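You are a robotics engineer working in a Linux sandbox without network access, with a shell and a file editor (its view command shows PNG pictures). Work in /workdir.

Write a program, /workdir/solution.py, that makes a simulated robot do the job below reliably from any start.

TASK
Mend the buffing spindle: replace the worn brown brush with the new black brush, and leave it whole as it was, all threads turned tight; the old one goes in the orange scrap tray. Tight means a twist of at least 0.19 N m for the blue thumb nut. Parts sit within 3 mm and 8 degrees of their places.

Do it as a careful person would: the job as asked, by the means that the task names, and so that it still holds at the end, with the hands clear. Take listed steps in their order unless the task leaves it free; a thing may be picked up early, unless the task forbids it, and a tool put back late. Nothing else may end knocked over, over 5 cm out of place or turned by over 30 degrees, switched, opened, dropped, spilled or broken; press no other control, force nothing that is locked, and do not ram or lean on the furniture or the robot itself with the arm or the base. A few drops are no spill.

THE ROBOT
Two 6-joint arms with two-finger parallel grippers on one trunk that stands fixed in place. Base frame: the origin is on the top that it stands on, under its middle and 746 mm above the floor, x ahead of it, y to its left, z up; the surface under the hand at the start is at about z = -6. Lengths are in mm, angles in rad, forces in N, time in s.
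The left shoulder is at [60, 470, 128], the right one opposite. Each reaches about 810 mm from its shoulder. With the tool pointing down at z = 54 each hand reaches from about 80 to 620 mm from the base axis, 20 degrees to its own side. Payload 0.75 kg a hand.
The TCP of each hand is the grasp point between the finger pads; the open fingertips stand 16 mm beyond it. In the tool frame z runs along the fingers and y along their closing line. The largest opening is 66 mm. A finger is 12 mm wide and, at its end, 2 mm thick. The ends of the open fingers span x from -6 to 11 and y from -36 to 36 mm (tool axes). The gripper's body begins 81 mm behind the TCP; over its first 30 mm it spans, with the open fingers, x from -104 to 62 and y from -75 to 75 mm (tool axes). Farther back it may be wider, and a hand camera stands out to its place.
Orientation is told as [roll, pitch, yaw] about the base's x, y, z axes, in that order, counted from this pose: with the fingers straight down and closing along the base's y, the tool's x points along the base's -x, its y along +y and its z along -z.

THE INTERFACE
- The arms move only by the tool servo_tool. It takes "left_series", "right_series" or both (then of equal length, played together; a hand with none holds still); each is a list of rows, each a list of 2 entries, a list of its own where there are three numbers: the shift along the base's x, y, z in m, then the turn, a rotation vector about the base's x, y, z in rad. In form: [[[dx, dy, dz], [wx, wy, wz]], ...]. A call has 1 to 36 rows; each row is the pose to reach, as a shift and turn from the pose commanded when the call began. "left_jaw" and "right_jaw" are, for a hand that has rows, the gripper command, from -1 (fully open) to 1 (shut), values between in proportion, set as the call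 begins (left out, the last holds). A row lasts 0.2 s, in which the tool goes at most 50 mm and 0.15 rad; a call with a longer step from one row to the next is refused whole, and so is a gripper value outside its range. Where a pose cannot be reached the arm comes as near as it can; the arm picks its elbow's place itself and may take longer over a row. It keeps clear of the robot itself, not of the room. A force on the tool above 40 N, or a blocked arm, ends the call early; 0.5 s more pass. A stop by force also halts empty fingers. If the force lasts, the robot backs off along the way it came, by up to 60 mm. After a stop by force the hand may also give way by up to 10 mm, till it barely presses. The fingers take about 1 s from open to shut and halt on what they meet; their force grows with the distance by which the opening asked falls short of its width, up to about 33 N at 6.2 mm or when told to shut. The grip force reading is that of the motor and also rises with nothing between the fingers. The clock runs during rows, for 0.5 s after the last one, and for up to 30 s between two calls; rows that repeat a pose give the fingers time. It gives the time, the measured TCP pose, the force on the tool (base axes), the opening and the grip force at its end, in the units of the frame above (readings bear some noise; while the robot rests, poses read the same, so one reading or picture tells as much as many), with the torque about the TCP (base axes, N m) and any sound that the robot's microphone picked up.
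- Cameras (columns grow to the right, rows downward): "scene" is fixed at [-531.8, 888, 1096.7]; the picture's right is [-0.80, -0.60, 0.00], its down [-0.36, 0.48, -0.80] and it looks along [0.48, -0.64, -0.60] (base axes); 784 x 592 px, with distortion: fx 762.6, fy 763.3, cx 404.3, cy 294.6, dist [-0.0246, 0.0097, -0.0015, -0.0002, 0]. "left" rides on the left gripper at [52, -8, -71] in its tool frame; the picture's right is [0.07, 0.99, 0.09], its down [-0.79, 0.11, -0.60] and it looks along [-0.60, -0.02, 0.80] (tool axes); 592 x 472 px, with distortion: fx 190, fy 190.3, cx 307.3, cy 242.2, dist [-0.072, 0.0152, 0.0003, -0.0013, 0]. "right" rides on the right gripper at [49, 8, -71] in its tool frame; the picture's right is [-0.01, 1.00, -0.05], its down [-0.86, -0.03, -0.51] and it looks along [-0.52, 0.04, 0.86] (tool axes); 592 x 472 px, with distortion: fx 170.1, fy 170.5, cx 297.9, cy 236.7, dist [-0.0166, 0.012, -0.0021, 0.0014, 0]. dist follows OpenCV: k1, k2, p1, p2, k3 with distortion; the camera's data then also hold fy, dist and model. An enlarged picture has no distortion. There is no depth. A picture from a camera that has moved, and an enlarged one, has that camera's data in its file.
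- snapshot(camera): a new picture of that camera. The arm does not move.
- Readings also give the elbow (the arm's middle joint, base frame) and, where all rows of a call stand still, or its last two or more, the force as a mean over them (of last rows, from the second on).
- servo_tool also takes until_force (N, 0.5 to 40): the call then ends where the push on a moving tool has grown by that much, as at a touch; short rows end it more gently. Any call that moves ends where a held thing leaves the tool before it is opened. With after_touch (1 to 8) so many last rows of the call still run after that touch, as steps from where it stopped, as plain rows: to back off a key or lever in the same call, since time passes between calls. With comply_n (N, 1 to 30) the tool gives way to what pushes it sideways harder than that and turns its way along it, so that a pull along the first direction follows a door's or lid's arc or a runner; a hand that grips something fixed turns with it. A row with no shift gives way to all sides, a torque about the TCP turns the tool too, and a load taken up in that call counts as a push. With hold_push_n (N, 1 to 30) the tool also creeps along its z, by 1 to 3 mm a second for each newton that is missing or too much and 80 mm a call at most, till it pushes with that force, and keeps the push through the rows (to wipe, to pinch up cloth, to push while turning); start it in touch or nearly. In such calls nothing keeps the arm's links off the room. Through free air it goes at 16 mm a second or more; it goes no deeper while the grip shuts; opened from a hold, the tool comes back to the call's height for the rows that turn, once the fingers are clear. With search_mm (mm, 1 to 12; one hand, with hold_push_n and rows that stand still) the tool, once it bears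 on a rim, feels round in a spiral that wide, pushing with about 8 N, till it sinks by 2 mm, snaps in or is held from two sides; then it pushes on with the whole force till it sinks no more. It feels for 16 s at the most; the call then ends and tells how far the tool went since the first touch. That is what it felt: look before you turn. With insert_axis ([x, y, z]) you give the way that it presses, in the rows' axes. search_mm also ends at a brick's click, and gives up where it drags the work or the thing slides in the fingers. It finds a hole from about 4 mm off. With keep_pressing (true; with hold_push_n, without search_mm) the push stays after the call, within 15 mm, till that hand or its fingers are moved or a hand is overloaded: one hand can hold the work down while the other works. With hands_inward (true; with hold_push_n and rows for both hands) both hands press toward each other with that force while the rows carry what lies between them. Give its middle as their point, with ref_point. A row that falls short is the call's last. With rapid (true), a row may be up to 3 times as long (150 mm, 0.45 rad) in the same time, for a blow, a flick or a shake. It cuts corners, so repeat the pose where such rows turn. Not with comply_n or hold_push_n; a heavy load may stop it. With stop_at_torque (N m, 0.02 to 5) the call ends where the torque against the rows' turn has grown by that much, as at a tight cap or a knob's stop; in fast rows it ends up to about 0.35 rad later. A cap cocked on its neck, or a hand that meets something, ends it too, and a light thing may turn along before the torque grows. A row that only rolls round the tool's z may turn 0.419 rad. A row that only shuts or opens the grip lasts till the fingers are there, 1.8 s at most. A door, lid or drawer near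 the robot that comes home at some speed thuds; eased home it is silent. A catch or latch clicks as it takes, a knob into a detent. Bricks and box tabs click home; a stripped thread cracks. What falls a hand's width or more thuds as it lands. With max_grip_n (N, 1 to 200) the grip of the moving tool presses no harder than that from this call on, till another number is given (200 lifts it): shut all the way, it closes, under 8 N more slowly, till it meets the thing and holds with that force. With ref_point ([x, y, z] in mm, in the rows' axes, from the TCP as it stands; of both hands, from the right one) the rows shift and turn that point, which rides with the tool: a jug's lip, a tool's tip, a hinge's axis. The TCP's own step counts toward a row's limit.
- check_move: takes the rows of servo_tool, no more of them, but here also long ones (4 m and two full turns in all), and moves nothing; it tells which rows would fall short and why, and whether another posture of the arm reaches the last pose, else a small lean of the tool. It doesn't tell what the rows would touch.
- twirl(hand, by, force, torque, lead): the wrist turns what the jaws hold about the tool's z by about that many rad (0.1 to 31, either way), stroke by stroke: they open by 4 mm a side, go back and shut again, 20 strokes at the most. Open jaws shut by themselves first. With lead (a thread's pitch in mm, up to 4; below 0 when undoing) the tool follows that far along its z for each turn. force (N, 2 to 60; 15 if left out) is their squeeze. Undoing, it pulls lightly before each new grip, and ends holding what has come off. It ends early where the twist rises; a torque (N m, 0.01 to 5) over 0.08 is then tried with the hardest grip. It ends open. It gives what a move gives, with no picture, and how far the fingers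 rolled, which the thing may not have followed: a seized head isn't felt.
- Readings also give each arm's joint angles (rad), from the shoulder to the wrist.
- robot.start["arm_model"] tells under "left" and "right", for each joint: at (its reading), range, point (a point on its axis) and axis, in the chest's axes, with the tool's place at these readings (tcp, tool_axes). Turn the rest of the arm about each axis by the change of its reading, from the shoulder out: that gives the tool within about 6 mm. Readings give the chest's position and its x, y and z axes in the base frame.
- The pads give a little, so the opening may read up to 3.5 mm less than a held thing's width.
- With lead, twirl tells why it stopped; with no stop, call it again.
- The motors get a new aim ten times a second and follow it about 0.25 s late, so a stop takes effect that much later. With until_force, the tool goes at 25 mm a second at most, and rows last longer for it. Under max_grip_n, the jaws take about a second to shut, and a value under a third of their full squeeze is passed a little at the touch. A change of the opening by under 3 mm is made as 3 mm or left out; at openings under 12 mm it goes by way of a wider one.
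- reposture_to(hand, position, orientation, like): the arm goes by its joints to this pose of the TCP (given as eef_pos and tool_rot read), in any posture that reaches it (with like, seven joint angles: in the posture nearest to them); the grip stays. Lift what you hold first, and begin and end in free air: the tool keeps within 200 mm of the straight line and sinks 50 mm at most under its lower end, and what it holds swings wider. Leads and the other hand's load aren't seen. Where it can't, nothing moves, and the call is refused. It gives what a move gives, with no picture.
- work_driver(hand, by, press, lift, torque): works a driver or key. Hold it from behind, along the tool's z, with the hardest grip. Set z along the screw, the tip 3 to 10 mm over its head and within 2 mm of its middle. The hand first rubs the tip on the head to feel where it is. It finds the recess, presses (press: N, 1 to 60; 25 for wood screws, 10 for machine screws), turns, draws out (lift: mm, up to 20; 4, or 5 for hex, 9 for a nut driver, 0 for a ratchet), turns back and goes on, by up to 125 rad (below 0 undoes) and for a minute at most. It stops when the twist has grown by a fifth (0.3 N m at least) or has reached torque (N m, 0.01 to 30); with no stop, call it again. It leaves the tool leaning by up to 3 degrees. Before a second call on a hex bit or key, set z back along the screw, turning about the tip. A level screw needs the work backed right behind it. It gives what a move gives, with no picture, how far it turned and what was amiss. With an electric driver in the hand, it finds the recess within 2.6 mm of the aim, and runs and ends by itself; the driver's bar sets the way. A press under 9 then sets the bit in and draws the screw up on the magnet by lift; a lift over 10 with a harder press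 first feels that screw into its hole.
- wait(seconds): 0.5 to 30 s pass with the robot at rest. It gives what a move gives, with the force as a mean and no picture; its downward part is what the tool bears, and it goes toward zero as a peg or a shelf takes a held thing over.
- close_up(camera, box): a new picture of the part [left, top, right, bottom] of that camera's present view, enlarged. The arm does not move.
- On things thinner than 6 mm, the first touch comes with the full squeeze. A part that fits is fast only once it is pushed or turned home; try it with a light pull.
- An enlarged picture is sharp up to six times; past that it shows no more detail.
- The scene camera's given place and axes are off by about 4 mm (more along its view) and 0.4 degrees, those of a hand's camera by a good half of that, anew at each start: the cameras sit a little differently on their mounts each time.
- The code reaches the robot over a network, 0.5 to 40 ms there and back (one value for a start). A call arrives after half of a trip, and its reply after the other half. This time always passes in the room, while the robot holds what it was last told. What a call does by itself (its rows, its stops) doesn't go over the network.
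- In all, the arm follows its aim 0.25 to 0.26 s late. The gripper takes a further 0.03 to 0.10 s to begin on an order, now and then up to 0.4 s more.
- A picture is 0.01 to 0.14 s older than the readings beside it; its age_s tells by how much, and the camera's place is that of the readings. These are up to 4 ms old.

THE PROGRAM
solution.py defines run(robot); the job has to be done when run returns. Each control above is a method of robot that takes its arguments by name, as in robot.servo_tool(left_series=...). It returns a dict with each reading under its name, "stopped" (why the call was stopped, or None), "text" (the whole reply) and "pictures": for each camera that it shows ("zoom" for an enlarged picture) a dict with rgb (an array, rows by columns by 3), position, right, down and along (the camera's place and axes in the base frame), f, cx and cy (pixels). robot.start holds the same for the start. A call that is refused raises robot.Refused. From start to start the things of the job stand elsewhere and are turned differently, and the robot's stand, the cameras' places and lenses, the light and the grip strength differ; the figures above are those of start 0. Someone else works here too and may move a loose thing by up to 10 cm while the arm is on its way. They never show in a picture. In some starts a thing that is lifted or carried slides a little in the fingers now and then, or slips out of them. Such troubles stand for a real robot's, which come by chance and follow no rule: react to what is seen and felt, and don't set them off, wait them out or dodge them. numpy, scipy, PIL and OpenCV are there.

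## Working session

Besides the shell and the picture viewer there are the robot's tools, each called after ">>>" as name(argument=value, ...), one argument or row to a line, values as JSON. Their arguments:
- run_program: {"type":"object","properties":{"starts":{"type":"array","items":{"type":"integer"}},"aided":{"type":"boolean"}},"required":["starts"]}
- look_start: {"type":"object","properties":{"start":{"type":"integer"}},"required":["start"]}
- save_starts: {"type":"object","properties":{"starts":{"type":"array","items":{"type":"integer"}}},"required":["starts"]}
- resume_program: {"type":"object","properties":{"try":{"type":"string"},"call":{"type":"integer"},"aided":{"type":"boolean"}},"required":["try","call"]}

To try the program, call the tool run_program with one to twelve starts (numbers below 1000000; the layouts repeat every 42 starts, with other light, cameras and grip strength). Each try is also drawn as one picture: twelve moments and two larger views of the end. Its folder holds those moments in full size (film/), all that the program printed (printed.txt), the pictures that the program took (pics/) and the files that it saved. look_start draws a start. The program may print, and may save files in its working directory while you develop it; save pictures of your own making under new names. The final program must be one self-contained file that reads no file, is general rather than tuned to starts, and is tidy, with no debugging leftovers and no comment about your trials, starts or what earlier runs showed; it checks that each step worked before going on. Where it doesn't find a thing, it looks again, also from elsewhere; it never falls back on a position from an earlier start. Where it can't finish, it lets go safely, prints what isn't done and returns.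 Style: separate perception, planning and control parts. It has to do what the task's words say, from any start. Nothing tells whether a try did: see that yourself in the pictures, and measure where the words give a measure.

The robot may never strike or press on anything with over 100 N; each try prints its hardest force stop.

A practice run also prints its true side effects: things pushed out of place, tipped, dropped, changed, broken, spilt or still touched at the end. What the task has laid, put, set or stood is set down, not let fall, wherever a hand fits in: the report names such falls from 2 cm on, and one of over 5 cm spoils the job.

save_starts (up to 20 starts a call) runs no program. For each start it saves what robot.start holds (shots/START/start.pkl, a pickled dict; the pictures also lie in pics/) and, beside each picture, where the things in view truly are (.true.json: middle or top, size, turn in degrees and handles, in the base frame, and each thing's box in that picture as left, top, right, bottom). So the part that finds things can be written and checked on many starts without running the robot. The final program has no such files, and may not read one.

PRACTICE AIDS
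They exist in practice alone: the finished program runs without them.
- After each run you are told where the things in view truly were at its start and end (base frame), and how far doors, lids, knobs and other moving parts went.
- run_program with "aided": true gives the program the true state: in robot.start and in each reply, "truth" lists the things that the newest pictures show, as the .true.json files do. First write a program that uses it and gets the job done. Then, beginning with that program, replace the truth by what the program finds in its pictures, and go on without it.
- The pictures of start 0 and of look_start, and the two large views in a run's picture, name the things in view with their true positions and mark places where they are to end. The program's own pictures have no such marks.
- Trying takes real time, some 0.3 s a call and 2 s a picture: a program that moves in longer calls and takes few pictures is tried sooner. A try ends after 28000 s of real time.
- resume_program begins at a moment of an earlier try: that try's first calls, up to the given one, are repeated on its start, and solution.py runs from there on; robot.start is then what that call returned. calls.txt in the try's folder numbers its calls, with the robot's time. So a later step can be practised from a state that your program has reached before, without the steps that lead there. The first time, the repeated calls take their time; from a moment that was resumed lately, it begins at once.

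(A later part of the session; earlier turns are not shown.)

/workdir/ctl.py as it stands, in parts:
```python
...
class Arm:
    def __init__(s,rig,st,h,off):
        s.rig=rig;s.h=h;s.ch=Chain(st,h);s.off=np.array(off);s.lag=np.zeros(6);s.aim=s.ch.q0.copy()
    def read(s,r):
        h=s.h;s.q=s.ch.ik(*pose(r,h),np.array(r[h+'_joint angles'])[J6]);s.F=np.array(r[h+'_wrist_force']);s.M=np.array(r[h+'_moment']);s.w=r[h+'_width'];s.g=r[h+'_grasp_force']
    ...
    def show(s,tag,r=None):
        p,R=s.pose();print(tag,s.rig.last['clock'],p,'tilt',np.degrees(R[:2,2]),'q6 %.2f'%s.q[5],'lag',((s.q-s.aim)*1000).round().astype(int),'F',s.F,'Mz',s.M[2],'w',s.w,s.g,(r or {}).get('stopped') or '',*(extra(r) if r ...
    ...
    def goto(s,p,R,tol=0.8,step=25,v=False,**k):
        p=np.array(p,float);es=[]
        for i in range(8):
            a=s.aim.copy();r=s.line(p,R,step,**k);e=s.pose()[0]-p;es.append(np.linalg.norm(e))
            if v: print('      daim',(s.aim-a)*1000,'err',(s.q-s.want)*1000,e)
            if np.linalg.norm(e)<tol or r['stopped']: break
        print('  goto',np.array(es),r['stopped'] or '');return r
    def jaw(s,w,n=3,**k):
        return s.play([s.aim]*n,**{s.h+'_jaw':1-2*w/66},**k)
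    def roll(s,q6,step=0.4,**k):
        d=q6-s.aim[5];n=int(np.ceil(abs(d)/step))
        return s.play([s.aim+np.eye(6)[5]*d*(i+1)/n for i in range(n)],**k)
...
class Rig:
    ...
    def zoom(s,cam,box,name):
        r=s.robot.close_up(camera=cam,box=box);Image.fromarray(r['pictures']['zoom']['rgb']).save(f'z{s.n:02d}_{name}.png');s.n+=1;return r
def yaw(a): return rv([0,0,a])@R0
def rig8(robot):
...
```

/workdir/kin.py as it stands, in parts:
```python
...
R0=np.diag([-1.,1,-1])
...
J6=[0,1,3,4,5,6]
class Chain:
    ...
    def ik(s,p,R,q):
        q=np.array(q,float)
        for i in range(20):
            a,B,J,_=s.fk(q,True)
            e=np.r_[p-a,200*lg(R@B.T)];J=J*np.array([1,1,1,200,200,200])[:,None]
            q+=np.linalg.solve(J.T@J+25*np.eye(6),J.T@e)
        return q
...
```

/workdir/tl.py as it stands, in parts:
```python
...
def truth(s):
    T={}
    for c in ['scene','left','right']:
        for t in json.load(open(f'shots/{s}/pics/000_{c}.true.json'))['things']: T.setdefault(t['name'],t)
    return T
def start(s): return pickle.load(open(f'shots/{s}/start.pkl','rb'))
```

```bash
cd /workdir && cat sfm.py && cat fit4.py && cat tl.py mont.py && ls runs
```

```text
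from kin import *
import pickle,cv2,sys,time
from scipy.sparse import coo_matrix,identity,diags
from scipy.sparse.linalg import spsolve
def norm(p,uv):
    K=np.array([[p['f'],0,p['cx']],[0,p.get('fy',p['f']),p['cy']],[0,0,1]])
    return cv2.undistortPointsIter(np.array(uv,float).reshape(-1,1,2),K,np.array(p.get('dist',np.zeros(5))),None,None,(3,40,1e-9)).reshape(-1,2) if hasattr(cv2,'undistortPointsIter') else cv2.undistortPoints(np.array(uv,float).reshape(-1,1,2),K,np.array(p.get('dist',np.zeros(5))),criteria=(3,40,1e-9)).reshape(-1,2)
def main(path):
    D=pickle.load(open(path+'/log.pkl','rb'));L=D['log'];n=len(L)
    sift=cv2.SIFT_create(1500,contrastThreshold=0.02,enable_precise_upscale=True)
    mask={}
    for h in('left','right'):
        mx=np.percentile([l['pic']['rgb'].max(2) for l in L if l['h']==h],85,axis=0)
        mask[h]=cv2.erode((mx>75).astype(np.uint8),np.ones((9,9)))
    F=[]
    for l in L:
        k,d=sift.detectAndCompute(cv2.cvtColor(l['pic']['rgb'],cv2.COLOR_RGB2GRAY),mask[l['h']])
        F.append((norm(l['pic'],[a.pt for a in k]),np.sqrt(d/d.sum(1,keepdims=True))))
    par={}
    def find(a):
        while par.setdefault(a,a)!=a: par[a]=par[par[a]];a=par[a]
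        return a
    for i in range(n):
        for j in range(i):
            S=F[i][1]@F[j][1].T;b=S.argmax(1);s1=S.max(1);mut=S.argmax(0)[b]==np.arange(len(b));S[np.arange(len(b)),b]=0
            ok=np.where(mut&(np.sqrt(np.maximum(0,2-2*s1))<0.7*np.sqrt(2-2*S.max(1))))[0]
            if len(ok)<20: continue
            E,m=cv2.findEssentialMat(F[i][0][ok],F[j][0][b[ok]],np.eye(3),cv2.RANSAC,0.999,0.005)
            if m is None: continue
            for a in ok[m.ravel()>0]: par[find((i,a))]=find((j,b[a]))
    tr={}
    for a in list(par): tr.setdefault(find(a),[]).append(a)
    C=np.array([campose(l['pic'])[0] for l in L]);R=np.array([campose(l['pic'])[1] for l in L]);C0=C.copy();Rr=R.copy()
    X=[];ci=[];pi=[];uv=[]
    for t in tr.values():
        im=[a for a,b in t]
        t=[a for a in t if im.count(a[0])==1]
        if len(t)<4 or np.ptp(C[[a for a,b in t]],axis=0).max()<50: continue
        A=np.zeros((3,3));bb=np.zeros(3)
        for i,k in t:
            d=R[i]@np.r_[F[i][0][k],1];d/=np.linalg.norm(d);P=np.eye(3)-np.outer(d,d);A+=P;bb+=P@C[i]
        x=np.linalg.solve(A,bb)
        if min((x-C[i])@R[i][:,2] for i,k in t)<60: continue
        for i,k in t: ci.append(i);pi.append(len(X));uv.append(F[i][0][k])
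        X.append(x)
    X=np.array(X);ci=np.array(ci);pi=np.array(pi);uv=np.array(uv);m=len(X);print(m,len(ci))
    for it in range(40):
        Y=np.einsum('nji,nj->ni',R[ci],X[pi]-C[ci]);z=np.maximum(Y[:,2],20)
        r=(Y[:,:2]/z[:,None]-uv)*200;e=np.linalg.norm(r,axis=1);sc=max(0.5,10*0.8**it);w=1/(1+(e/sc)**2)
        P=np.zeros((len(z),2,3));P[:,0,0]=P[:,1,1]=200/z;P[:,:,2]=-200*Y[:,:2]/z[:,None]**2
        JX=np.einsum('nab,ncb->nac',P,R[ci]);Jc=np.concatenate([-JX,np.cross(JX,(X[pi]-C[ci])[:,None,:])],2)
        U=np.zeros((n,6,6));np.add.at(U,ci,np.einsum('n,nai,naj->nij',w,Jc,Jc))
        V=np.zeros((m,3,3));np.add.at(V,pi,np.einsum('n,nai,naj->nij',w,JX,JX));V+=np.eye(3)*1e-5
        W=np.zeros((n,m,6,3));W[ci,pi]=np.einsum('n,nai,naj->nij',w,Jc,JX)
        gc=np.zeros((n,6));np.add.at(gc,ci,np.einsum('n,nai,na->ni',w,Jc,r));gx=np.zeros((m,3));np.add.at(gx,pi,np.einsum('n,nai,na->ni',w,JX,r))
        pw=np.r_[[1e-3]*3,[10]*3];U+=np.diag(pw);gc+=pw*np.c_[C-C0,Ro.from_matrix(R@Rr.transpose(0,2,1)).as_rotvec()]
        Vi=np.linalg.inv(V);WV=np.einsum('nmij,mjk->nimk',W,Vi).reshape(6*n,3*m);Wf=W.transpose(0,2,1,3).reshape(6*n,3*m)
        S=-WV@Wf.T
        for i in range(n): S[6*i:6*i+6,6*i:6*i+6]+=U[i]
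        dc=np.linalg.solve(S,-gc.ravel()+WV@gx.ravel());dx=-np.einsum('mij,mj->mi',Vi,gx+(Wf.T@dc).reshape(m,3));dc=dc.reshape(n,6)
        C+=dc[:,:3];R=rv(dc[:,3:])@R;X+=np.clip(dx,-100,100)
    print('med',np.median(e),'n/im',np.bincount(ci[e<1],minlength=n))
    pickle.dump(dict(C=C,R=R,X=X,cnt=np.bincount(ci[e<1],minlength=n),good=np.bincount(pi[e<1],minlength=m),ci=ci,pi=pi,uv=uv,e=e),open(path+'/sfm.pkl','wb'))
if __name__=='__main__': main(sys.argv[1])
exec(open("fit3.py").read().split("\ndef model")[0])
ci,pi,uv=S['ci'],S['pi'],S['uv'];k=(S['e']<2)&(S['good'][pi]>=4);ci,pi,uv=ci[k],pi[k],uv[k];n=len(L);m=len(S['X'])
print('free cost',np.log1p((S['e'][k]/.5)**2).sum(),len(ci))
arm=np.array([l['h']=='right' for l in L]).astype(int)
for l in L:
    p,R,J,P=CH[l['h']].fk(l['q'],True)
    pts=[(P[1]+P[2])/2,(P[2]+P[4])/2,P[4]+(p-P[4])*0.45];ms=[0.8,0.75,0.8];tau=np.zeros(6)
    for j,first in zip(range(1,5),(0,1,2,2)):
        tau[j]=sum(m_*9.81e-3*np.cross(c-P[j],[0,0,-1])@J[3:,j] for c,m_ in list(zip(pts,ms))[first:])
    l['g']=tau;l['links']=np.array([P[2]-P[1],P[4]-P[2],p-P[4]])
names=dict(off=(6,4),g=(4,1),cam=(3,3),camr=(3,.5),intr=(4,1),base=(3,3),tilt=(2,1),ln=(2,1));sl={};N=0
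for a,(b,c) in names.items(): sl[a]=slice(N,N+b);N+=b
def model(x,l):
    ch=CH[l['h']]
    a,B=ch.fk(l['q']+x[sl['off']]*.01+np.r_[0,x[sl['g']],0]*l['g']*.01);tc,Rc=EXT[l['h']]
    a=a+x[sl['ln']]@l['links'][:2]*.01
    T=rv(np.r_[x[sl['tilt']],0]*.01);a=T@(a-ch.pt[1])+ch.pt[1]+x[sl['base']];B=T@B
    return a+B@(tc+x[sl['cam']]),B@rv(x[sl['camr']]*0.01)@Rc
def solve(use):
    sig=np.concatenate([[c if a in use else 1e-4]*b for a,(b,c) in names.items()]*2)
    x=np.zeros((2,N));X=S['X'].copy()
    for it in range(22):
        PP=[model(x[arm[i]],l) for i,l in enumerate(L)];C=np.array([a for a,b in PP]);R=np.array([b for a,b in PP])
        if it in(0,8):
            G=np.zeros((n,6,2*N))
            for i,l in enumerate(L):
                for j in range(N):
                    c,r=model(x[arm[i]]+np.eye(N)[j]*.01,l);G[i,:,arm[i]*N+j]=np.r_[c-C[i],lg(r@R[i].T)]*100
        Y=np.einsum('nji,nj->ni',R[ci],X[pi]-C[ci]);z=np.maximum(Y[:,2],20)
        Ji=np.stack([uv*2,np.tile([1.,0],(len(z),1)),np.tile([0,1.],(len(z),1)),uv*2*(uv**2).sum(1)[:,None]],2)
        r=(Y[:,:2]/z[:,None]-uv)*200+np.einsum('nak,nk->na',Ji,x[arm[ci]][:,sl['intr']]);e=np.linalg.norm(r,axis=1);sc=max(0.5,20*0.65**it);w=1/(1+(e/sc)**2)/.09
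        P=np.zeros((len(z),2,3));P[:,0,0]=P[:,1,1]=200/z;P[:,:,2]=-200*Y[:,:2]/z[:,None]**2
        JX=np.einsum('nab,ncb->nac',P,R[ci]);Jc=np.concatenate([-JX,np.cross(JX,(X[pi]-C[ci])[:,None,:])],2)@G[ci]
        for a in(0,1): Jc[arm[ci]==a,:,a*N+sl['intr'].start:a*N+sl['intr'].stop]=Ji[arm[ci]==a]
        Jw=Jc*w[:,None,None]
        U=Jw.reshape(-1,2*N).T@Jc.reshape(-1,2*N)+np.diag(1/sig**2);gc=Jw.reshape(-1,2*N).T@r.ravel()+x.ravel()/sig**2
        V=np.zeros((m,3,3));np.add.at(V,pi,np.einsum('n,nai,naj->nij',w,JX,JX));V+=np.eye(3)*1e-4
        W=np.zeros((m,2*N,3));np.add.at(W,pi,Jw.transpose(0,2,1)@JX);gx=np.zeros((m,3));np.add.at(gx,pi,np.einsum('n,nai,na->ni',w,JX,r))
        Vi=np.linalg.inv(V);WV=W@Vi;H=U-np.einsum('mik,mjk->ij',WV,W)
        dc=np.linalg.solve(H,-gc+np.einsum('mik,mk->i',WV,gx));dx=-np.einsum('mij,mj->mi',Vi,gx+np.einsum('mik,i->mk',W,dc))
        x+=dc.reshape(2,N);X+=np.clip(dx,-100,100)
    print(use,'cost',np.log1p((e/.5)**2).sum().round())
    sd=np.sqrt(np.diag(np.linalg.inv(H))).reshape(2,N)
    for a in(0,1): print('   ',' '.join(f'{u}{x[a][sl[u]]}' for u in use))
    print(' sd',' '.join(f'{u}{sd[a][sl[u]]}' for u in use))
b=['off','cam','camr']
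for use in(b,b+['intr'],b+['g'],b+['intr','g'],list(names)): solve(use)
import json,pickle,numpy as np,glob
def truth(s):
    T={}
    for c in ['scene','left','right']:
        for t in json.load(open(f'shots/{s}/pics/000_{c}.true.json'))['things']: T.setdefault(t['name'],t)
    return T
def start(s): return pickle.load(open(f'shots/{s}/start.pkl','rb'))
import sys
from PIL import Image
def mont(out,files,cols=2,w=None):
    ims=[Image.open(f).convert('RGB') if isinstance(f,str) else f for f in files]
    if w: ims=[i.resize((w,int(i.height*w/i.width)),Image.LANCZOS) for i in ims]
    W=max(i.width for i in ims);H=max(i.height for i in ims)
    M=Image.new('RGB',(W*cols,H*((len(ims)+cols-1)//cols)))
    for k,i in enumerate(ims): M.paste(i,((k%cols)*W,(k//cols)*H))
    M.save(out)
if __name__=='__main__':
    mont(sys.argv[1],sys.argv[4:],int(sys.argv[2]),int(sys.argv[3]) or None)
004_start10
004_start2
004_start7
005_start10
006_start1
007_start21
007_start8
008_start21
008_start5
008_start8
009_start8
010_start8
011_start8
```

View /workdir/start0/pics/000_scene.png

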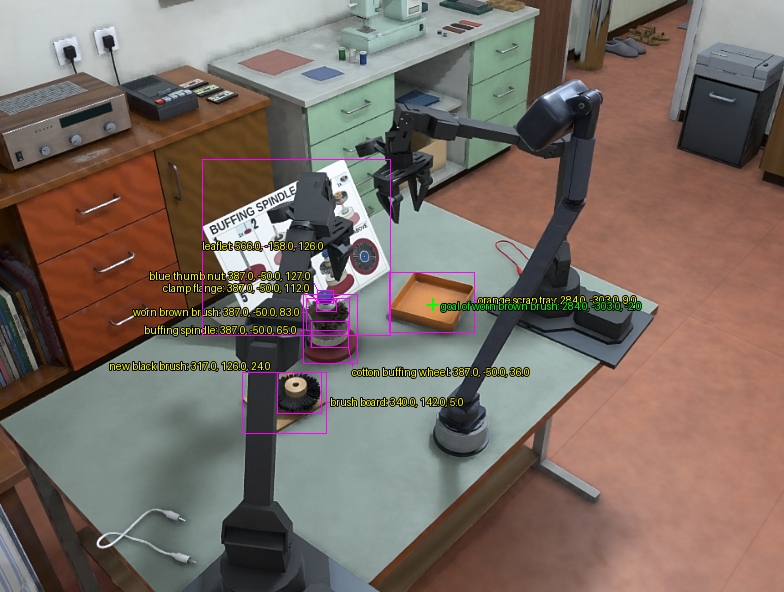

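```bash
cd /workdir && python3 -c "
from tl import *
for s in range(42):
    T=truth(s)
    g=lambda n:[t for k,t in T.items() if n in k]
    print(s,*[(n,g(n)[0]['centre'] if g(n) else None) for n in ('nut','flange','worn','cotton','new black','tray')])
" | sed 's/\.0//g'; ls v; cat runs/011_start8/printed.txt | head -60
```

```text
0 ('nut', [387, -50, 127]) ('flange', [387, -50, 112]) ('worn', [387, -50, 83]) ('cotton', [387, -50, 36]) ('new black', [317, 126, 24]) ('tray', [284, -303, 9])
1 ('nut', [274, 140, 133]) ('flange', [274, 140, 117]) ('worn', [274, 140, 88]) ('cotton', [274, 140, 40]) ('new black', [328, 352, 28]) ('tray', [325, -106, 11])
2 ('nut', [259, 29, 125]) ('flange', [259, 29, 110]) ('worn', [259, 29, 82]) ('cotton', [259, 29, 36]) ('new black', [330, 138, 24]) ('tray', [361, -247, 9])
3 ('nut', [238, -66, 139]) ('flange', [238, -66, 123]) ('worn', [238, -66, 93]) ('cotton', [238, -66, 44]) ('new black', [297, 65, 31]) ('tray', [261, -359, 14])
4 ('nut', [404, 84, 135]) ('flange', [404, 84, 118]) ('worn', [404, 84, 89]) ('cotton', [404, 84, 40]) ('new black', [343, 377, 28]) ('tray', [304, -99, 12])
5 ('nut', [406, 50, 123]) ('flange', [406, 50, 108]) ('worn', [406, 50, 81]) ('cotton', [406, 50, 35]) ('new black', [366, 222, 23]) ('tray', [284, -180, 8])
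6 ('nut', [215, 85, 129]) ('flange', [215, 85, 113]) ('worn', [215, 85, 85]) ('cotton', [215, 85, 39]) ('new black', [309, 337, 27]) ('tray', [322, -136, 12])
7 ('nut', [374, 108, 132]) ('flange', [374, 108, 117]) ('worn', [374, 108, 88]) ('cotton', [374, 108, 42]) ('new black', [319, 312, 30]) ('tray', [393, -67, 16])
8 ('nut', [206, 41, 128]) ('flange', [206, 41, 112]) ('worn', [206, 41, 85]) ('cotton', [206, 41, 38]) ('new black', [386, 269, 26]) ('tray', [310, -179, 12])
9 ('nut', [284, 26, 130]) ('flange', [284, 26, 114]) ('worn', [284, 26, 84]) ('cotton', [284, 26, 35]) ('new black', [318, 242, 22]) ('tray', [341, -185, 6])
10 ('nut', [299, 124, 128]) ('flange', [299, 124, 110]) ('worn', [299, 124, 83]) ('cotton', [299, 124, 36]) ('new black', [391, 270, 24]) ('tray', [335, -124, 9])
11 ('nut', [342, 132, 127]) ('flange', [342, 132, 112]) ('worn', [342, 132, 84]) ('cotton', [342, 132, 38]) ('new black', [301, 327, 26]) ('tray', [333, -145, 11])
12 ('nut', [311, -75, 130]) ('flange', [311, -75, 113]) ('worn', [311, -75, 83]) ('cotton', [311, -75, 34]) ('new black', [443, 217, 22]) ('tray', [344, -304, 5])
13 ('nut', [346, -41, 128]) ('flange', [346, -41, 112]) ('worn', [346, -41, 83]) ('cotton', [346, -41, 35]) ('new black', [409, 194, 22]) ('tray', [280, -277, 7])
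14 ('nut', [367, 66, 131]) ('flange', [367, 66, 115]) ('worn', [367, 66, 87]) ('cotton', [367, 66, 40]) ('new black', [375, 348, 23]) ('tray', [343, -122, 11])
15 ('nut', [298, 92, 131]) ('flange', [298, 92, 115]) ('worn', [298, 92, 86]) ('cotton', [298, 92, 37]) ('new black', [336, 288, 24]) ('tray', [372, -156, 9])
16 ('nut', [258, 52, 127]) ('flange', [258, 52, 111]) ('worn', [258, 52, 83]) ('cotton', [258, 52, 37]) ('new black', [402, 251, 25]) ('tray', [279, -165, 9])
17 ('nut', [227, -95, 134]) ('flange', [227, -95, 119]) ('worn', [227, -95, 90]) ('cotton', [227, -95, 42]) ('new black', [353, 148, 30]) ('tray', [269, -317, 13])
18 ('nut', [253, 21, 132]) ('flange', [253, 21, 114]) ('worn', [253, 21, 86]) ('cotton', [253, 21, 38]) ('new black', [393, 293, 26]) ('tray', [331, -156, 11])
19 ('nut', [278, 125, 126]) ('flange', [278, 125, 111]) ('worn', [278, 125, 82]) ('cotton', [278, 125, 35]) ('new black', [267, 351, 23]) ('tray', [411, -119, 8])
20 ('nut', [219, 54, 131]) ('flange', [219, 54, 116]) ('worn', [219, 54, 87]) ('cotton', [219, 54, 40]) ('new black', [380, 287, 27]) ('tray', [294, -118, 13])
21 ('nut', [256, -16, 124]) ('flange', [256, -16, 109]) ('worn', [256, -16, 81]) ('cotton', [256, -16, 35]) ('new black', [301, 215, 23]) ('tray', [361, -247, 9])
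22 ('nut', [274, 82, 138]) ('flange', [274, 82, 122]) ('worn', [274, 82, 92]) ('cotton', [274, 82, 43]) ('new black', [419, 320, 30]) ('tray', [296, -166, 13])
23 ('nut', [391, 98, 123]) ('flange', [391, 98, 108]) ('worn', [391, 98, 80]) ('cotton', [391, 98, 33]) ('new black', [285, 265, 21]) ('tray', [354, -147, 5])
24 ('nut', [353, -23, 132]) ('flange', [353, -23, 115]) ('worn', [353, -23, 87]) ('cotton', [353, -23, 41]) ('new black', [415, 161, 29]) ('tray', [343, -322, 13])
25 ('nut', [329, -65, 135]) ('flange', [329, -65, 118]) ('worn', [329, -65, 89]) ('cotton', [329, -65, 40]) ('new black', [361, 119, 27]) ('tray', [368, -252, 10])
26 ('nut', [396, 124, 129]) ('flange', [396, 124, 114]) ('worn', [396, 124, 86]) ('cotton', [396, 124, 40]) ('new black', [365, 380, 19]) ('tray', [322, -131, 14])
27 ('nut', [286, 69, 129]) ('flange', [286, 69, 113]) ('worn', [286, 69, 84]) ('cotton', [286, 69, 37]) ('new black', [431, 281, 25]) ('tray', [354, -237, 9])
28 ('nut', [361, 68, 132]) ('flange', [361, 68, 115]) ('worn', [361, 68, 86]) ('cotton', [361, 68, 37]) ('new black', [229, 247, 24]) ('tray', [314, -146, 8])
29 ('nut', [346, 81, 137]) ('flange', [346, 81, 120]) ('worn', [346, 81, 91]) ('cotton', [346, 81, 42]) ('new black', [405, 289, 29]) ('tray', [367, -145, 14])
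30 ('nut', [258, 137, 139]) ('flange', [258, 137, 122]) ('worn', [258, 137, 92]) ('cotton', [258, 137, 43]) ('new black', [361, 330, 31]) ('tray', [376, -114, 12])
31 ('nut', [219, -79, 128]) ('flange', [219, -79, 113]) ('worn', [219, -79, 83]) ('cotton', [219, -79, 34]) ('new black', [325, 150, 22]) ('tray', [298, -290, 6])
32 ('nut', [362, -33, 131]) ('flange', [362, -33, 114]) ('worn', [362, -33, 87]) ('cotton', [362, -33, 40]) ('new black', [427, 138, 25]) ('tray', [323, -277, 13])
33 ('nut', [354, 87, 128]) ('flange', [354, 87, 114]) ('worn', [354, 87, 86]) ('cotton', [354, 87, 39]) ('new black', [288, 295, 28]) ('tray', [334, -188, 13])
34 ('nut', [404, 52, 135]) ('flange', [404, 52, 119]) ('worn', [404, 52, 89]) ('cotton', [404, 52, 40]) ('new black', [306, 190, 27]) ('tray', [357, -216, 11])
35 ('nut', [326, -15, 139]) ('flange', [326, -15, 121]) ('worn', [326, -15, 91]) ('cotton', [326, -15, 42]) ('new black', [358, 231, 29]) ('tray', [382, -232, 12])
36 ('nut', [298, 126, 131]) ('flange', [298, 126, 113]) ('worn', [298, 126, 85]) ('cotton', [298, 126, 37]) ('new black', [314, 297, 25]) ('tray', [362, -153, 8])
37 ('nut', [363, 73, 137]) ('flange', [363, 73, 121]) ('worn', [363, 73, 91]) ('cotton', [363, 73, 41]) ('new black', [368, 230, 28]) ('tray', [366, -176, 10])
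38 ('nut', [334, -107, 128]) ('flange', [334, -107, 112]) ('worn', [334, -107, 84]) ('cotton', [334, -107, 37]) ('new black', [349, 36, 25]) ('tray', [268, -354, 10])
39 ('nut', [384, 1, 132]) ('flange', [384, 1, 115]) ('worn', [384, 1, 87]) ('cotton', [384, 1, 41]) ('new black', [357, 185, 29]) ('tray', [348, -224, 15])
40 ('nut', [233, -52, 133]) ('flange', [233, -52, 116]) ('worn', [233, -52, 88]) ('cotton', [233, -52, 40]) ('new black', [358, 139, 28]) ('tray', [269, -286, 12])
41 ('nut', [368, 54, 130]) ('flange', [368, 54, 113]) ('worn', [368, 54, 85]) ('cotton', [368, 54, 39]) ('new black', [231, 247, 23]) ('tray', [330, -178, 13])
a.png
b.png
scenes.png
  goto [5.5] 
      daim [ 383.3  210.1  -75.2  -74.9 -127.  -223.8] err [ 1.5 -2.7 15.5  2.8 -6.1  0.1] [-1.9  1.7 -3.5]
      daim [ -2.9   2.7 -15.5  -2.8   6.1  -0.1] err [ 0.2  1.3 -0.4  1.3 -4.3 -1.4] [-0.  -1.1 -0.4]
      daim [-0.2 -8.8  1.2 -1.3  4.3  3.2] err [-1.7  0.9 -3.6  2.1  3.4 -3.8] [0.4 0.  0.7]
  goto [4.3 1.2 0.8] 
at 5.6 [206.4  41.  186.7] tilt [-0.1  0. ] q6 0.65 lag [ 0 -2 13  8 -4 -4] F [-2.2  7.  -3.9] Mz -0.06 w 65.9 0.0 
roll 7.9 [208.1  42.5 189.8] tilt [0.1 1.8] q6 -2.79 lag [  2  16 -25  -7  43   8] F [-2.5  8.4 -2.6] Mz 0.0 w 65.9 0.0 
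roll 9.9 [208.   39.2 184.5] tilt [-0.7  0.6] q6 -0.01 lag [ -5  17  -9  14  13 -13] F [  3.4 -10.    3.1] Mz 0.0 w 65.9 0.1 
roll 12.0 [208.5  42.1 184.8] tilt [0.6 1.8] q6 2.80 lag [  4  16  -8 -14  24  -2] F [-1.8  5.5 -2.9] Mz -0.04 w 65.9 0.1 
roll 15.3 [208.2  42.5 189.4] tilt [0.2 2. ] q6 -2.79 lag [  2  18 -27  -9  46  11] F [-1.6  4.2 -0.9] Mz 0.02 w 65.9 0.0 
roll 18.6 [208.7  41.8 184.6] tilt [0.7 1.7] q6 2.80 lag [  5  16  -7 -15  21  -1] F [-2.   4.9 -3.3] Mz -0.01 w 65.9 0.1 
roll 22.1 [208.2  41.7 189.6] tilt [0.3 1.8] q6 -2.79 lag [  3  17 -26 -10  41  10] F [-0.4  1.   1.7] Mz 0.04 w 65.9 0.1 
roll 24.0 [208.1  38.7 183.4] tilt [-0.7  0.5] q6 -0.01 lag [ -5  18  -6  14   7 -12] F [ 3.4 -8.2  0.4] Mz 0.01 w 65.9 0.1 
roll 26.0 [208.   41.6 184.3] tilt [0.8 1.9] q6 2.80 lag [  7  17  -8 -18  22   4] F [-0.7  2.8 -1.8] Mz -0.02 w 65.9 0.1 
roll 29.3 [207.9  42.3 189.2] tilt [0.1 2. ] q6 -2.79 lag [  3  18 -26  -8  45   9] F [-1.2  6.4 -2.5] Mz -0.01 w 65.9 0.1 
roll 32.8 [208.1  42.3 185.6] tilt [0.7 1.8] q6 2.80 lag [  6  15  -8 -16  25  -1] F [-1.3  6.9 -2.8] Mz -0.03 w 65.9 0.0 
      daim [  2.6 -24.1   1.5   4.    7.  -11.7] err [-1.3 -7.3  1.1 -2.5 -0.6  0.2] [0.9 0.9 3. ]
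      daim [ 1.3 18.  -3.   2.5  0.6 -0.2] err [ -1.5 -10.5   2.6   6.2  -1.   -7.4] [-0.8  0.8  4. ]
      daim [ 1.5 10.5 -2.6 -6.2  1.   7.4] err [-1.4 -7.   1.8  4.8  1.1 -8.2] [-0.6  0.9  2.7]
      daim [ 1.4  7.  -1.8 -4.8 -2.5  8.2] err [ 0.5  4.2  1.  -4.3  2.2  2.2] [ 0.5  0.6 -2.2]
      daim [ -1.  -18.   -1.    4.3  -2.2  -4. ] err [ 0.1  5.5 -2.1 -2.1  3.5  1.6] [ 0.4  0.1 -1.9]
      daim [-0.2 -5.5  5.   2.1 -3.5 -1.6] err [ 1.5  3.6  0.2 -4.6 -4.9  3.6] [ 0.6 -1.  -1.7]
      daim [-1.7 -3.6 -0.7  4.6  4.9 -3.6] err [ 1.2  2.4  0.9 -3.  -5.7  3.3] [ 0.4 -1.  -1.4]
      daim [-1.2 -2.4 -2.5  3.   5.7 -3.3] err [ 0.5  0.7 -1.4  1.9  7.7 -4.5] [-0.9  1.   0.1]
  goto [3.2 4.2 2.9 2.3 1.9 2.1 1.7 1.4] 
      daim [ 1.7 23.  -6.8 -4.  -8.5  5.9] err [-0.5 -5.7  4.9  2.7 -2.6 -5. ] [-0.5  0.7  1.1]
      daim [ 1.1  5.7 -4.9 -2.7  4.   5. ] err [ 0.2 -2.2 -4.4  1.   1.2  1.6] [-0.1 -0.6  2.3]
      daim [-0.5  2.2  5.  -1.  -2.8 -3.8] err [-1.  -2.6 -3.6  3.5 -2.5  0.5] [ 0.1 -1.1  2.3]
      daim [ 1.5  2.6  3.6 -3.5  2.8 -0.5] err [-0.6  0.2 -3.7  0.8 -0.6  0.9] [ 0.4 -0.8  1. ]
      daim [ 0.6 -1.5  3.7 -0.8  0.6 -0.9] err [-0.2  1.5  0.5 -1.   1.5  0.4] [ 0.2  0.4 -0.8]
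      daim [  0.2 -10.6  -1.3   2.3  -3.5  -0.4] err [ 0.7  1.1  1.2 -3.   0.2  0.5] [ 0.2  0.3 -0.9]
      daim [-1.5 -5.9 -3.3  3.  -0.5 -0.5] err [ 0.9  1.3  0.9 -2.4 -3.8  0.9] [ 0.3 -0.6 -0.8]
      daim [-1.5 -1.3 -0.9  2.4  4.  -0.9] err [ 0.8 -0.   3.3  1.4 -6.6  0.8] [-0.4 -0.8 -1. ]
  goto [1.4 2.4 2.5 1.3 0.9 0.9 1.1 1.3] 
      daim [-15.1 -14.6  38.   -3.2 -19.1 -15.1] err [ 0.4  5.1 -5.6  2.1  4.2  1.2] [-0.4 -0.8 -0.6]
      daim [-0.4 -5.1  5.6 -2.1 -4.2 -1.2] err [ 0.2  4.6 -4.1  1.6  5.8 -1.1] [-0.4 -0.1 -0.9]
      daim [-0.2 -4.6  4.1 -1.6 -5.8  2.7] err [ 0.6 -1.   2.  -0.8  2.1 -0.3] [-0.4  0.8 -0.2]
      daim [-0.6  6.7 -5.   1.8 -2.1  0.8] err [ 0.6 -1.   1.7 -0.8  2.4 -0.4] [-0.4  0.8 -0.1]
      daim [-0.6  6.8 -1.7  1.8 -2.4  0.5] err [ 0.5 -1.1  1.1 -0.5 -3.2 -0.2] [ 0.  -0.4  0.2]
  goto [1.1 0.9 0.9 0.9 0.4] 
      daim [ 28.5  14.  -25.2   0.6  18.7  26.2] err [  0.1 -11.1  14.8  -1.3 -13.3  -3.9] [-0.1  1.1  0.6]
      daim [ -0.2  11.1 -14.8   1.3  13.3   3.9] err [-0.5 -4.1  1.5  1.  -2.4 -3.3] [-0.   0.1  1.4]
      daim [ 0.5  4.1 -1.5 -2.4  2.4  3.3] err [-1.   3.9 -4.5  1.3  5.9 -0.3] [ 0.2  0.1 -0.4]
  goto [1.2 1.4 0.5] 
  goto [3.1 0.9 1.  0.9 1.6 1.  0.9 1. ] 
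  goto [1.4 0.4] 
  goto [2.4 0.3] 
  goto [2.5 0.9 1.  0.7] 
  goto [2.5 1.2 0.8] 
  goto [3.8 1.5 1.3 3.3 3.2 0.8 0.9 2.4] 
                                                                                                                                                                                                                                                                                                                                                                                                                                                                                                                                                                                                                                                                                                                                                                                                                                                                                                                                                                                                                                                                                                                                                                                                                                                                                                                                                                                                                                                                                                                                                            
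```

```bash
cd /workdir && python3 mont.py v/a.png 2 592 start0/pics/000_left.png start0/pics/000_right.png shots/8/pics/000_left.png shots/8/pics/000_right.png
```

```text
(no output)
```

View /workdir/v/a.png

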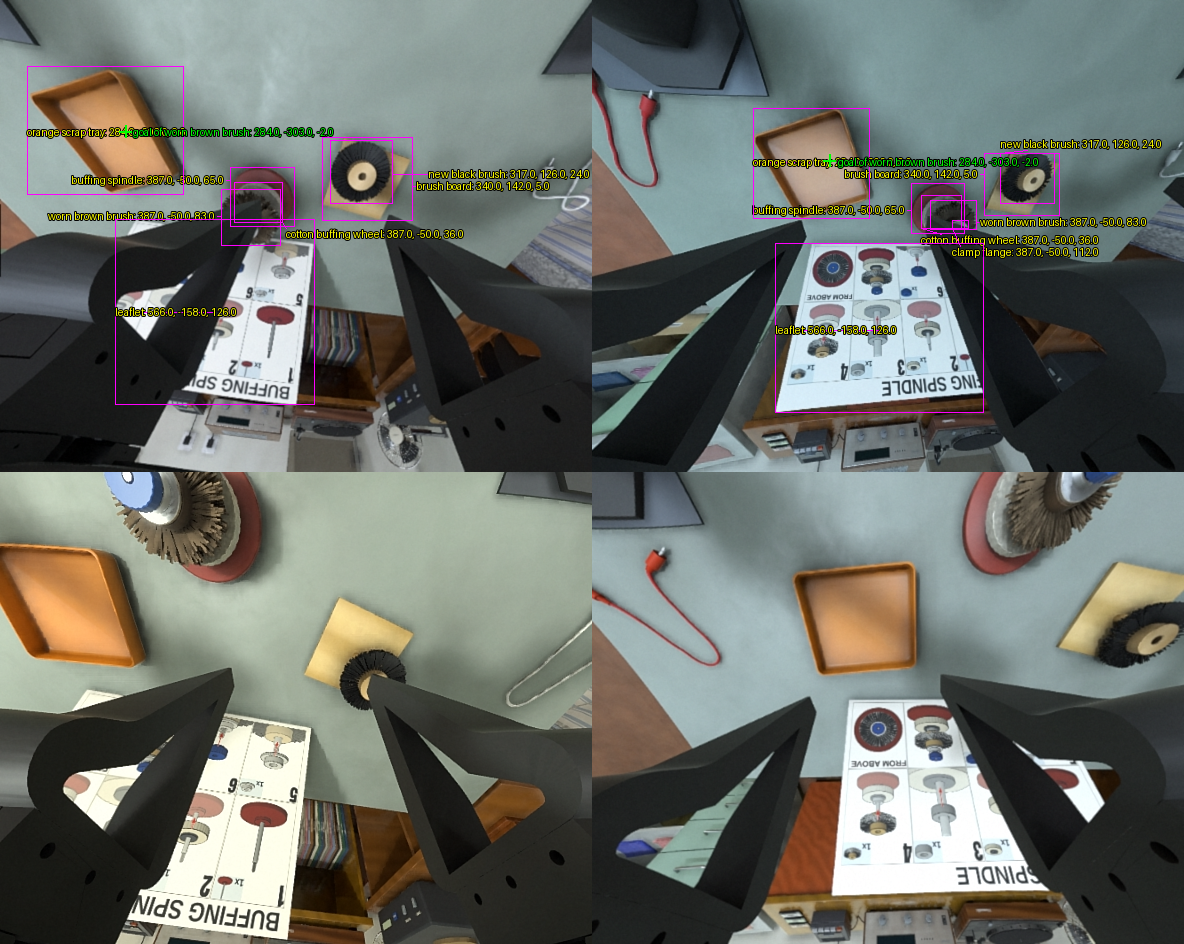

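```bash
cd /workdir && python3 -c "
from tl import *
from kin import *
np.set_printoptions(precision=4,suppress=True,linewidth=200)
for s in (0,1,2,3,8,21,5):
    st=start(s)
    for h in ('left','right'):
        ch=Chain(st,h)
        print(s,h,'read',st[h+'_tool_rot'],'model',Ro.from_matrix(ch.R@R0.T).as_euler('xyz'),'dp',ch.p-st[h+'_eef_pos'],'dq',ch.q0-np.array(st[h+'_joint angles'])[J6])
st=start(8);print(st['text']);print(st['arm_model']['left'])
"; cat runs/011_start8/calls.txt | cut -c1-300 | head
```

```text
0 left read [0.016, 0.007, -0.007] model [ 0.0153  0.0078 -0.0065] dp [0.  0.2 0. ] dq [-0.0007 -0.      0.0004  0.0002 -0.0003 -0.0009]
0 right read [-0.012, 0.007, 0.003] model [-0.0116  0.0073  0.0033] dp [0.2 0.1 0. ] dq [ 0.      0.0011 -0.0002  0.0004 -0.0004  0.0005]
1 left read [0.007, 0.012, -0.002] model [ 0.0073  0.0127 -0.0026] dp [ 0.1  0.3 -0.1] dq [-0.0001  0.0002  0.0002 -0.0004 -0.0006 -0.0001]
1 right read [0.01, -0.005, 0.005] model [ 0.0113 -0.0061  0.0053] dp [0.1 0.3 0. ] dq [ 0.0003 -0.0009  0.0005  0.0007 -0.0004  0.0005]
2 left read [0.012, 0.009, -0.007] model [ 0.013   0.0091 -0.0065] dp [-0.2 -0.1 -0.1] dq [-0.0004  0.0004  0.0005  0.      0.0001  0.0004]
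2 right read [-0.012, 0.014, 0.005] model [-0.0124  0.0133  0.0047] dp [ 0.1 -0.2 -0.1] dq [-0.0013  0.0006 -0.0004  0.0001 -0.0003  0.    ]
3 left read [0.002, 0.014, -0.002] model [ 0.0016  0.014  -0.0006] dp [-0.2  0.1  0. ] dq [-0.0004  0.0009 -0.0009  0.0004 -0.0005 -0.0002]
3 right read [-0.007, 0.012, -0.007] model [-0.0064  0.0118 -0.0064] dp [ 0.2  0.1 -0.1] dq [-0.0007 -0.0011 -0.0006  0.0001  0.0002 -0.0006]
8 left read [0.012, 0.011, -0.005] model [ 0.0116  0.0107 -0.0042] dp [ 0.   0.  -0.1] dq [ 0.0002  0.0006  0.0005 -0.0006 -0.0003  0.0004]
8 right read [-0.012, 0.011, 0.004] model [-0.0126  0.0099  0.0038] dp [-0.3 -0.1  0. ] dq [-0.0008 -0.0012 -0.0006  0.0003 -0.0001 -0.0006]
21 left read [0.014, 0.009, -0.005] model [ 0.0146  0.0096 -0.0055] dp [0.  0.2 0. ] dq [-0.0004 -0.      0.      0.0006  0.0002  0.0012]
21 right read [-0.008, 0.01, 0.003] model [-0.0095  0.0109  0.0029] dp [ 0.   0.2 -0.1] dq [-0.0005  0.0002  0.0009  0.      0.0005 -0.0004]
5 left read [0.012, 0.009, -0.002] model [ 0.013   0.009  -0.0026] dp [ 0.3 -0.2 -0.1] dq [ 0.0005 -0.0004  0.0001 -0.0009 -0.0009 -0.0002]
5 right read [-0.01, 0.011, 0.005] model [-0.0109  0.0108  0.0056] dp [ 0.  -0.2 -0.1] dq [-0.     -0.0012 -0.0011  0.0003 -0.0005  0.0009]
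clock: 0.0
left_eef_pos: [310.6, 167.5, 246.4]
left_tool_rot: [0.012, 0.011, -0.005]
left_wrist_force: [-0.7, 1.4, 0.7]
left_moment: [0.03, -0.01, -0.03]
left_width: 65.9
left_grasp_force: 0.2
left_joint angles: [0.878, 0.127, 0.0, 1.349, 0.002, 1.681, 0.873]
left_elbow: [122.0, 394.8, 417.9]
right_eef_pos: [320.3, -148.3, 279.4]
right_tool_rot: [-0.012, 0.011, 0.004]
right_wrist_force: [0.4, 0.2, 0.0]
right_moment: [-0.04, 0.04, 0.02]
right_width: 65.9
right_grasp_force: 0.0
right_joint angles: [0.892, 0.229, 0.0, 1.1, 0.0, 1.831, 0.887]
right_elbow: [139.0, -372.1, 407.0]
chest position: [-0.0, -0.1, 127.9]
chest axes: [[1.0, -0.0003, 0.0], [0.0003, 1.0, 0.0], [0.0, 0.0, 1.0]]
{'at': [0.87825, 0.12758, 0.00017, 1.34949, 0.0014, 1.68075, 0.87336], 'range': [[-3.05433, 3.05433], [-1.81514, 1.22173], [0.0, 0.0], [0.03491, 3.10669], [-3.05433, 3.05433], [-1.8326, 2.19911], [-3.05433, 3.05433]], 'point': [[60.0, 470.0, -48.0], [60.0, 470.0, 0.0], [60.0, 470.0, 0.0], [122.1, 395.2, 290.0], [249.2, 241.9, 308.7], [312.8, 165.3, 318.1], [311.6, 166.5, 213.4]], 'axis': [[0.0, 0.0, -1.0], [0.7696, 0.6385, 0.0], [0.0, 0.0, 0.0], [0.7696, 0.6385, 0.0], [-0.6357, 0.7662, -0.0936], [0.7697, 0.6384, -0.0014], [0.0114, -0.0116, 0.9999]], 'slides': [False, False, False, False, False, False, False], 'tcp': [310.6, 167.6, 118.4], 'tool_axes': [[-0.9999, 0.0042, 0.0107], [0.0044, 0.9999, 0.0116], [-0.0106, 0.0116, -0.9999]]}
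1 2.2 s servo_tool
2 4.1 s servo_tool
3 4.9 s servo_tool
4 5.6 s servo_tool
5 7.9 s servo_tool
6 9.9 s servo_tool
7 12.0 s servo_tool
8 15.3 s servo_tool
9 18.6 s servo_tool
10 22.1 s servo_tool
```

```bash
cd /workdir && python3 - <<'E'
s=open('ctl.py').read()
s=s.replace("s.aim=s.ch.q0.copy()","s.aim=s.ch.ik(s.ch.p,R0,s.ch.q0)")
open('ctl.py','w').write(s)
E
cat > solution.py <<'E'
import sys; sys.path.insert(0,'/workdir')
from ctl import *
def tr(r,names=('nut','spindle')): return [(t['name'][-6:],t['centre'],t['yaw'],t['tilt']) for t in r.get('truth',[]) if any(n in t['name'] for n in names)]
def run(robot):
    rig,sz=rig8(robot)
    L=rig.arms['left'];Rr=rig.arms['right']
    Rr.goto([200,-300,300],yaw(0),10)
    sp=np.array([206,41,136.])
    L.goto(sp+[0,0,50],yaw(-0.6));L.show('at')
    L.jaw(50)
    L.goto(sp+[0,0,5],yaw(-0.6));L.show('at')
    for q6 in (-2.8,-1.4,0,1.4,2.8):
        r=L.roll(q6);L.show('roll',r);rig.zoom('left',[200,130,400,290],'roll')
    L.roll(-2.8)
    for i in range(7):
        L.jaw(0,max_grip_n=20);L.show('shut')
        r=L.roll(2.8);L.show('turned',r);print(tr(r))
        if r['stopped']: break
        if i%2==0: sz('s');rig.zoom('left',[200,130,400,290],'h')
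        L.jaw(48)
        r=L.roll(-2.8);L.show('back',r)
E
```

```text
(no output)
```

>>> run_program(
  starts=[8],
  aided=true,
)

```text
start 8: the program ran to its end; ended at 28 s after 25 calls; force stops 0; side effects: bs nut is still touched; picture: runs/012_start8/film.png
truly, at the start (base frame, mm): buffing spindle middle [206.0, 41.0, 66.0], turned -144.0 degrees; cotton buffing wheel middle [206.0, 41.0, 38.0], turned -144.0 degrees; new black brush middle [386.0, 269.0, 26.0], turned 23.0 degrees; clamp flange middle [206.0, 41.0, 112.0], turned -144.0 degrees; blue thumb nut middle [206.0, 41.0, 128.0], turned -144.0 degrees; worn brown brush middle [206.0, 41.0, 85.0], turned -144.0 degrees; scrap top [310.0, -179.0, 0.0], turned -92.0 degrees; brush board middle [354.0, 242.0, 7.0], turned -110.0 degrees; orange scrap tray middle [310.0, -179.0, 12.0], turned -92.0 degrees; leaflet middle [569.0, -36.0, 129.0], turned -97.0 degrees; red plug middle [197.0, -444.0, 2.0], turned 28.0 degrees; red lead middle [286.0, -481.0, -1.0]
truly, at the end (base frame, mm): buffing spindle middle [206.0, 47.0, 71.0], turned -142.0 degrees; cotton buffing wheel middle [207.0, 45.0, 43.0], turned -142.0 degrees; steel spacer middle [206.0, 47.0, 62.0], turned -142.0 degrees; new black brush middle [386.0, 269.0, 26.0], turned 23.0 degrees; clamp flange middle [205.0, 52.0, 117.0], turned -142.0 degrees; blue thumb nut middle [205.0, 52.0, 132.0], turned -136.0 degrees; worn brown brush middle [206.0, 49.0, 89.0], turned -142.0 degrees; scrap top [310.0, -179.0, 0.0], turned -92.0 degrees; orange scrap tray middle [310.0, -179.0, 12.0], turned -92.0 degrees; brush board middle [354.0, 242.0, 7.0], turned -110.0 degrees; red plug middle [197.0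, -444.0, 2.0], turned 28.0 degrees; red lead middle [286.0, -481.0, -1.0]; leaflet middle [569.0, -36.0, 129.0], turned -97.0 degrees; red plug middle [224.0, -561.0, 2.0], turned 131.0 degrees
  goto [3.3] 
  goto [3.4 1.1 1.2 2.2 1.4 1.2 1.7 1.5] 
at 9.3 [205.3  41.7 184.9] tilt [-0.2  0.2] q6 0.65 lag [ -4  26  -2   6  20 -12] F [ 2.3 -3.1 -1.7] Mz -0.01 w 65.9 0.0 
  goto [6.7 0.6] 
at 12.3 [205.9  40.6 140.5] tilt [ 0.1 -0.4] q6 0.66 lag [-1 -6 -7  1 14 -5] F [0.  0.  2.5] Mz -0.02 w 50.0 0.1 
roll 14.7 [205.2  42.2 136.6] tilt [-0.   0.7] q6 -2.80 lag [ 0  3 -7 -3 22 -3] F [0.2 0.6 1.2] Mz 0.03 w 50.0 0.1 
roll 16.2 [204.8  42.6 136.1] tilt [-0.2  0.9] q6 -1.41 lag [ 0  4 -8 -2 26 -8] F [-1.4  5.5 -0.7] Mz 0.0 w 50.0 0.1 
roll 17.6 [204.2  41.3 135.8] tilt [-0.3  0.4] q6 -0.01 lag [  1   4  -6   3  19 -15] F [-0.8  2.6  0.8] Mz 0.05 w 50.0 0.1 
roll 19.2 [205.1  40.1 136. ] tilt [-0.1  0.1] q6 1.38 lag [  0   4  -8   2  13 -15] F [ 1.3 -4.8  2.8] Mz -0.01 w 50.0 0.1 
roll 20.6 [205.3  41.2 135.7] tilt [-0.1  0.4] q6 2.78 lag [  0   4  -7  -1  16 -15] F [-0.9  0.   0.1] Mz -0.02 w 50.0 0.1 
shut 26.2 [205.2  40.9 135.7] tilt [-0.   0.4] q6 -2.81 lag [ 1  4 -6 -2 15 -7] F [-0.7  3.   0.7] Mz 0.0 w 32.6 17.5 
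turned 28.1 [191.   26.9 143.2] tilt [-0.2 -2.3] q6 -0.82 lag [0 0 0 0 0 0] F [ 1.2 -9.4 -0.1] Mz -0.06 w 2.6 0.8 stopped in row 6 (left hand): the held thing left the tool; the commanded pose is now the measured one
[('pindle', [206.0, 47.0, 71.0], -142.0, 5), ('mb nut', [205.0, 52.0, 132.0], -136.0, 5)]
```

```bash
cd /workdir && python3 mont.py v/a.png 3 500 runs/012_start8/z*.png; cat runs/012_start8/calls.txt | tail -5
```

```text
21 20.6 s servo_tool
22 20.7 s close_up
23 24.2 s servo_tool
24 26.2 s servo_tool
25 28.1 s servo_tool
```

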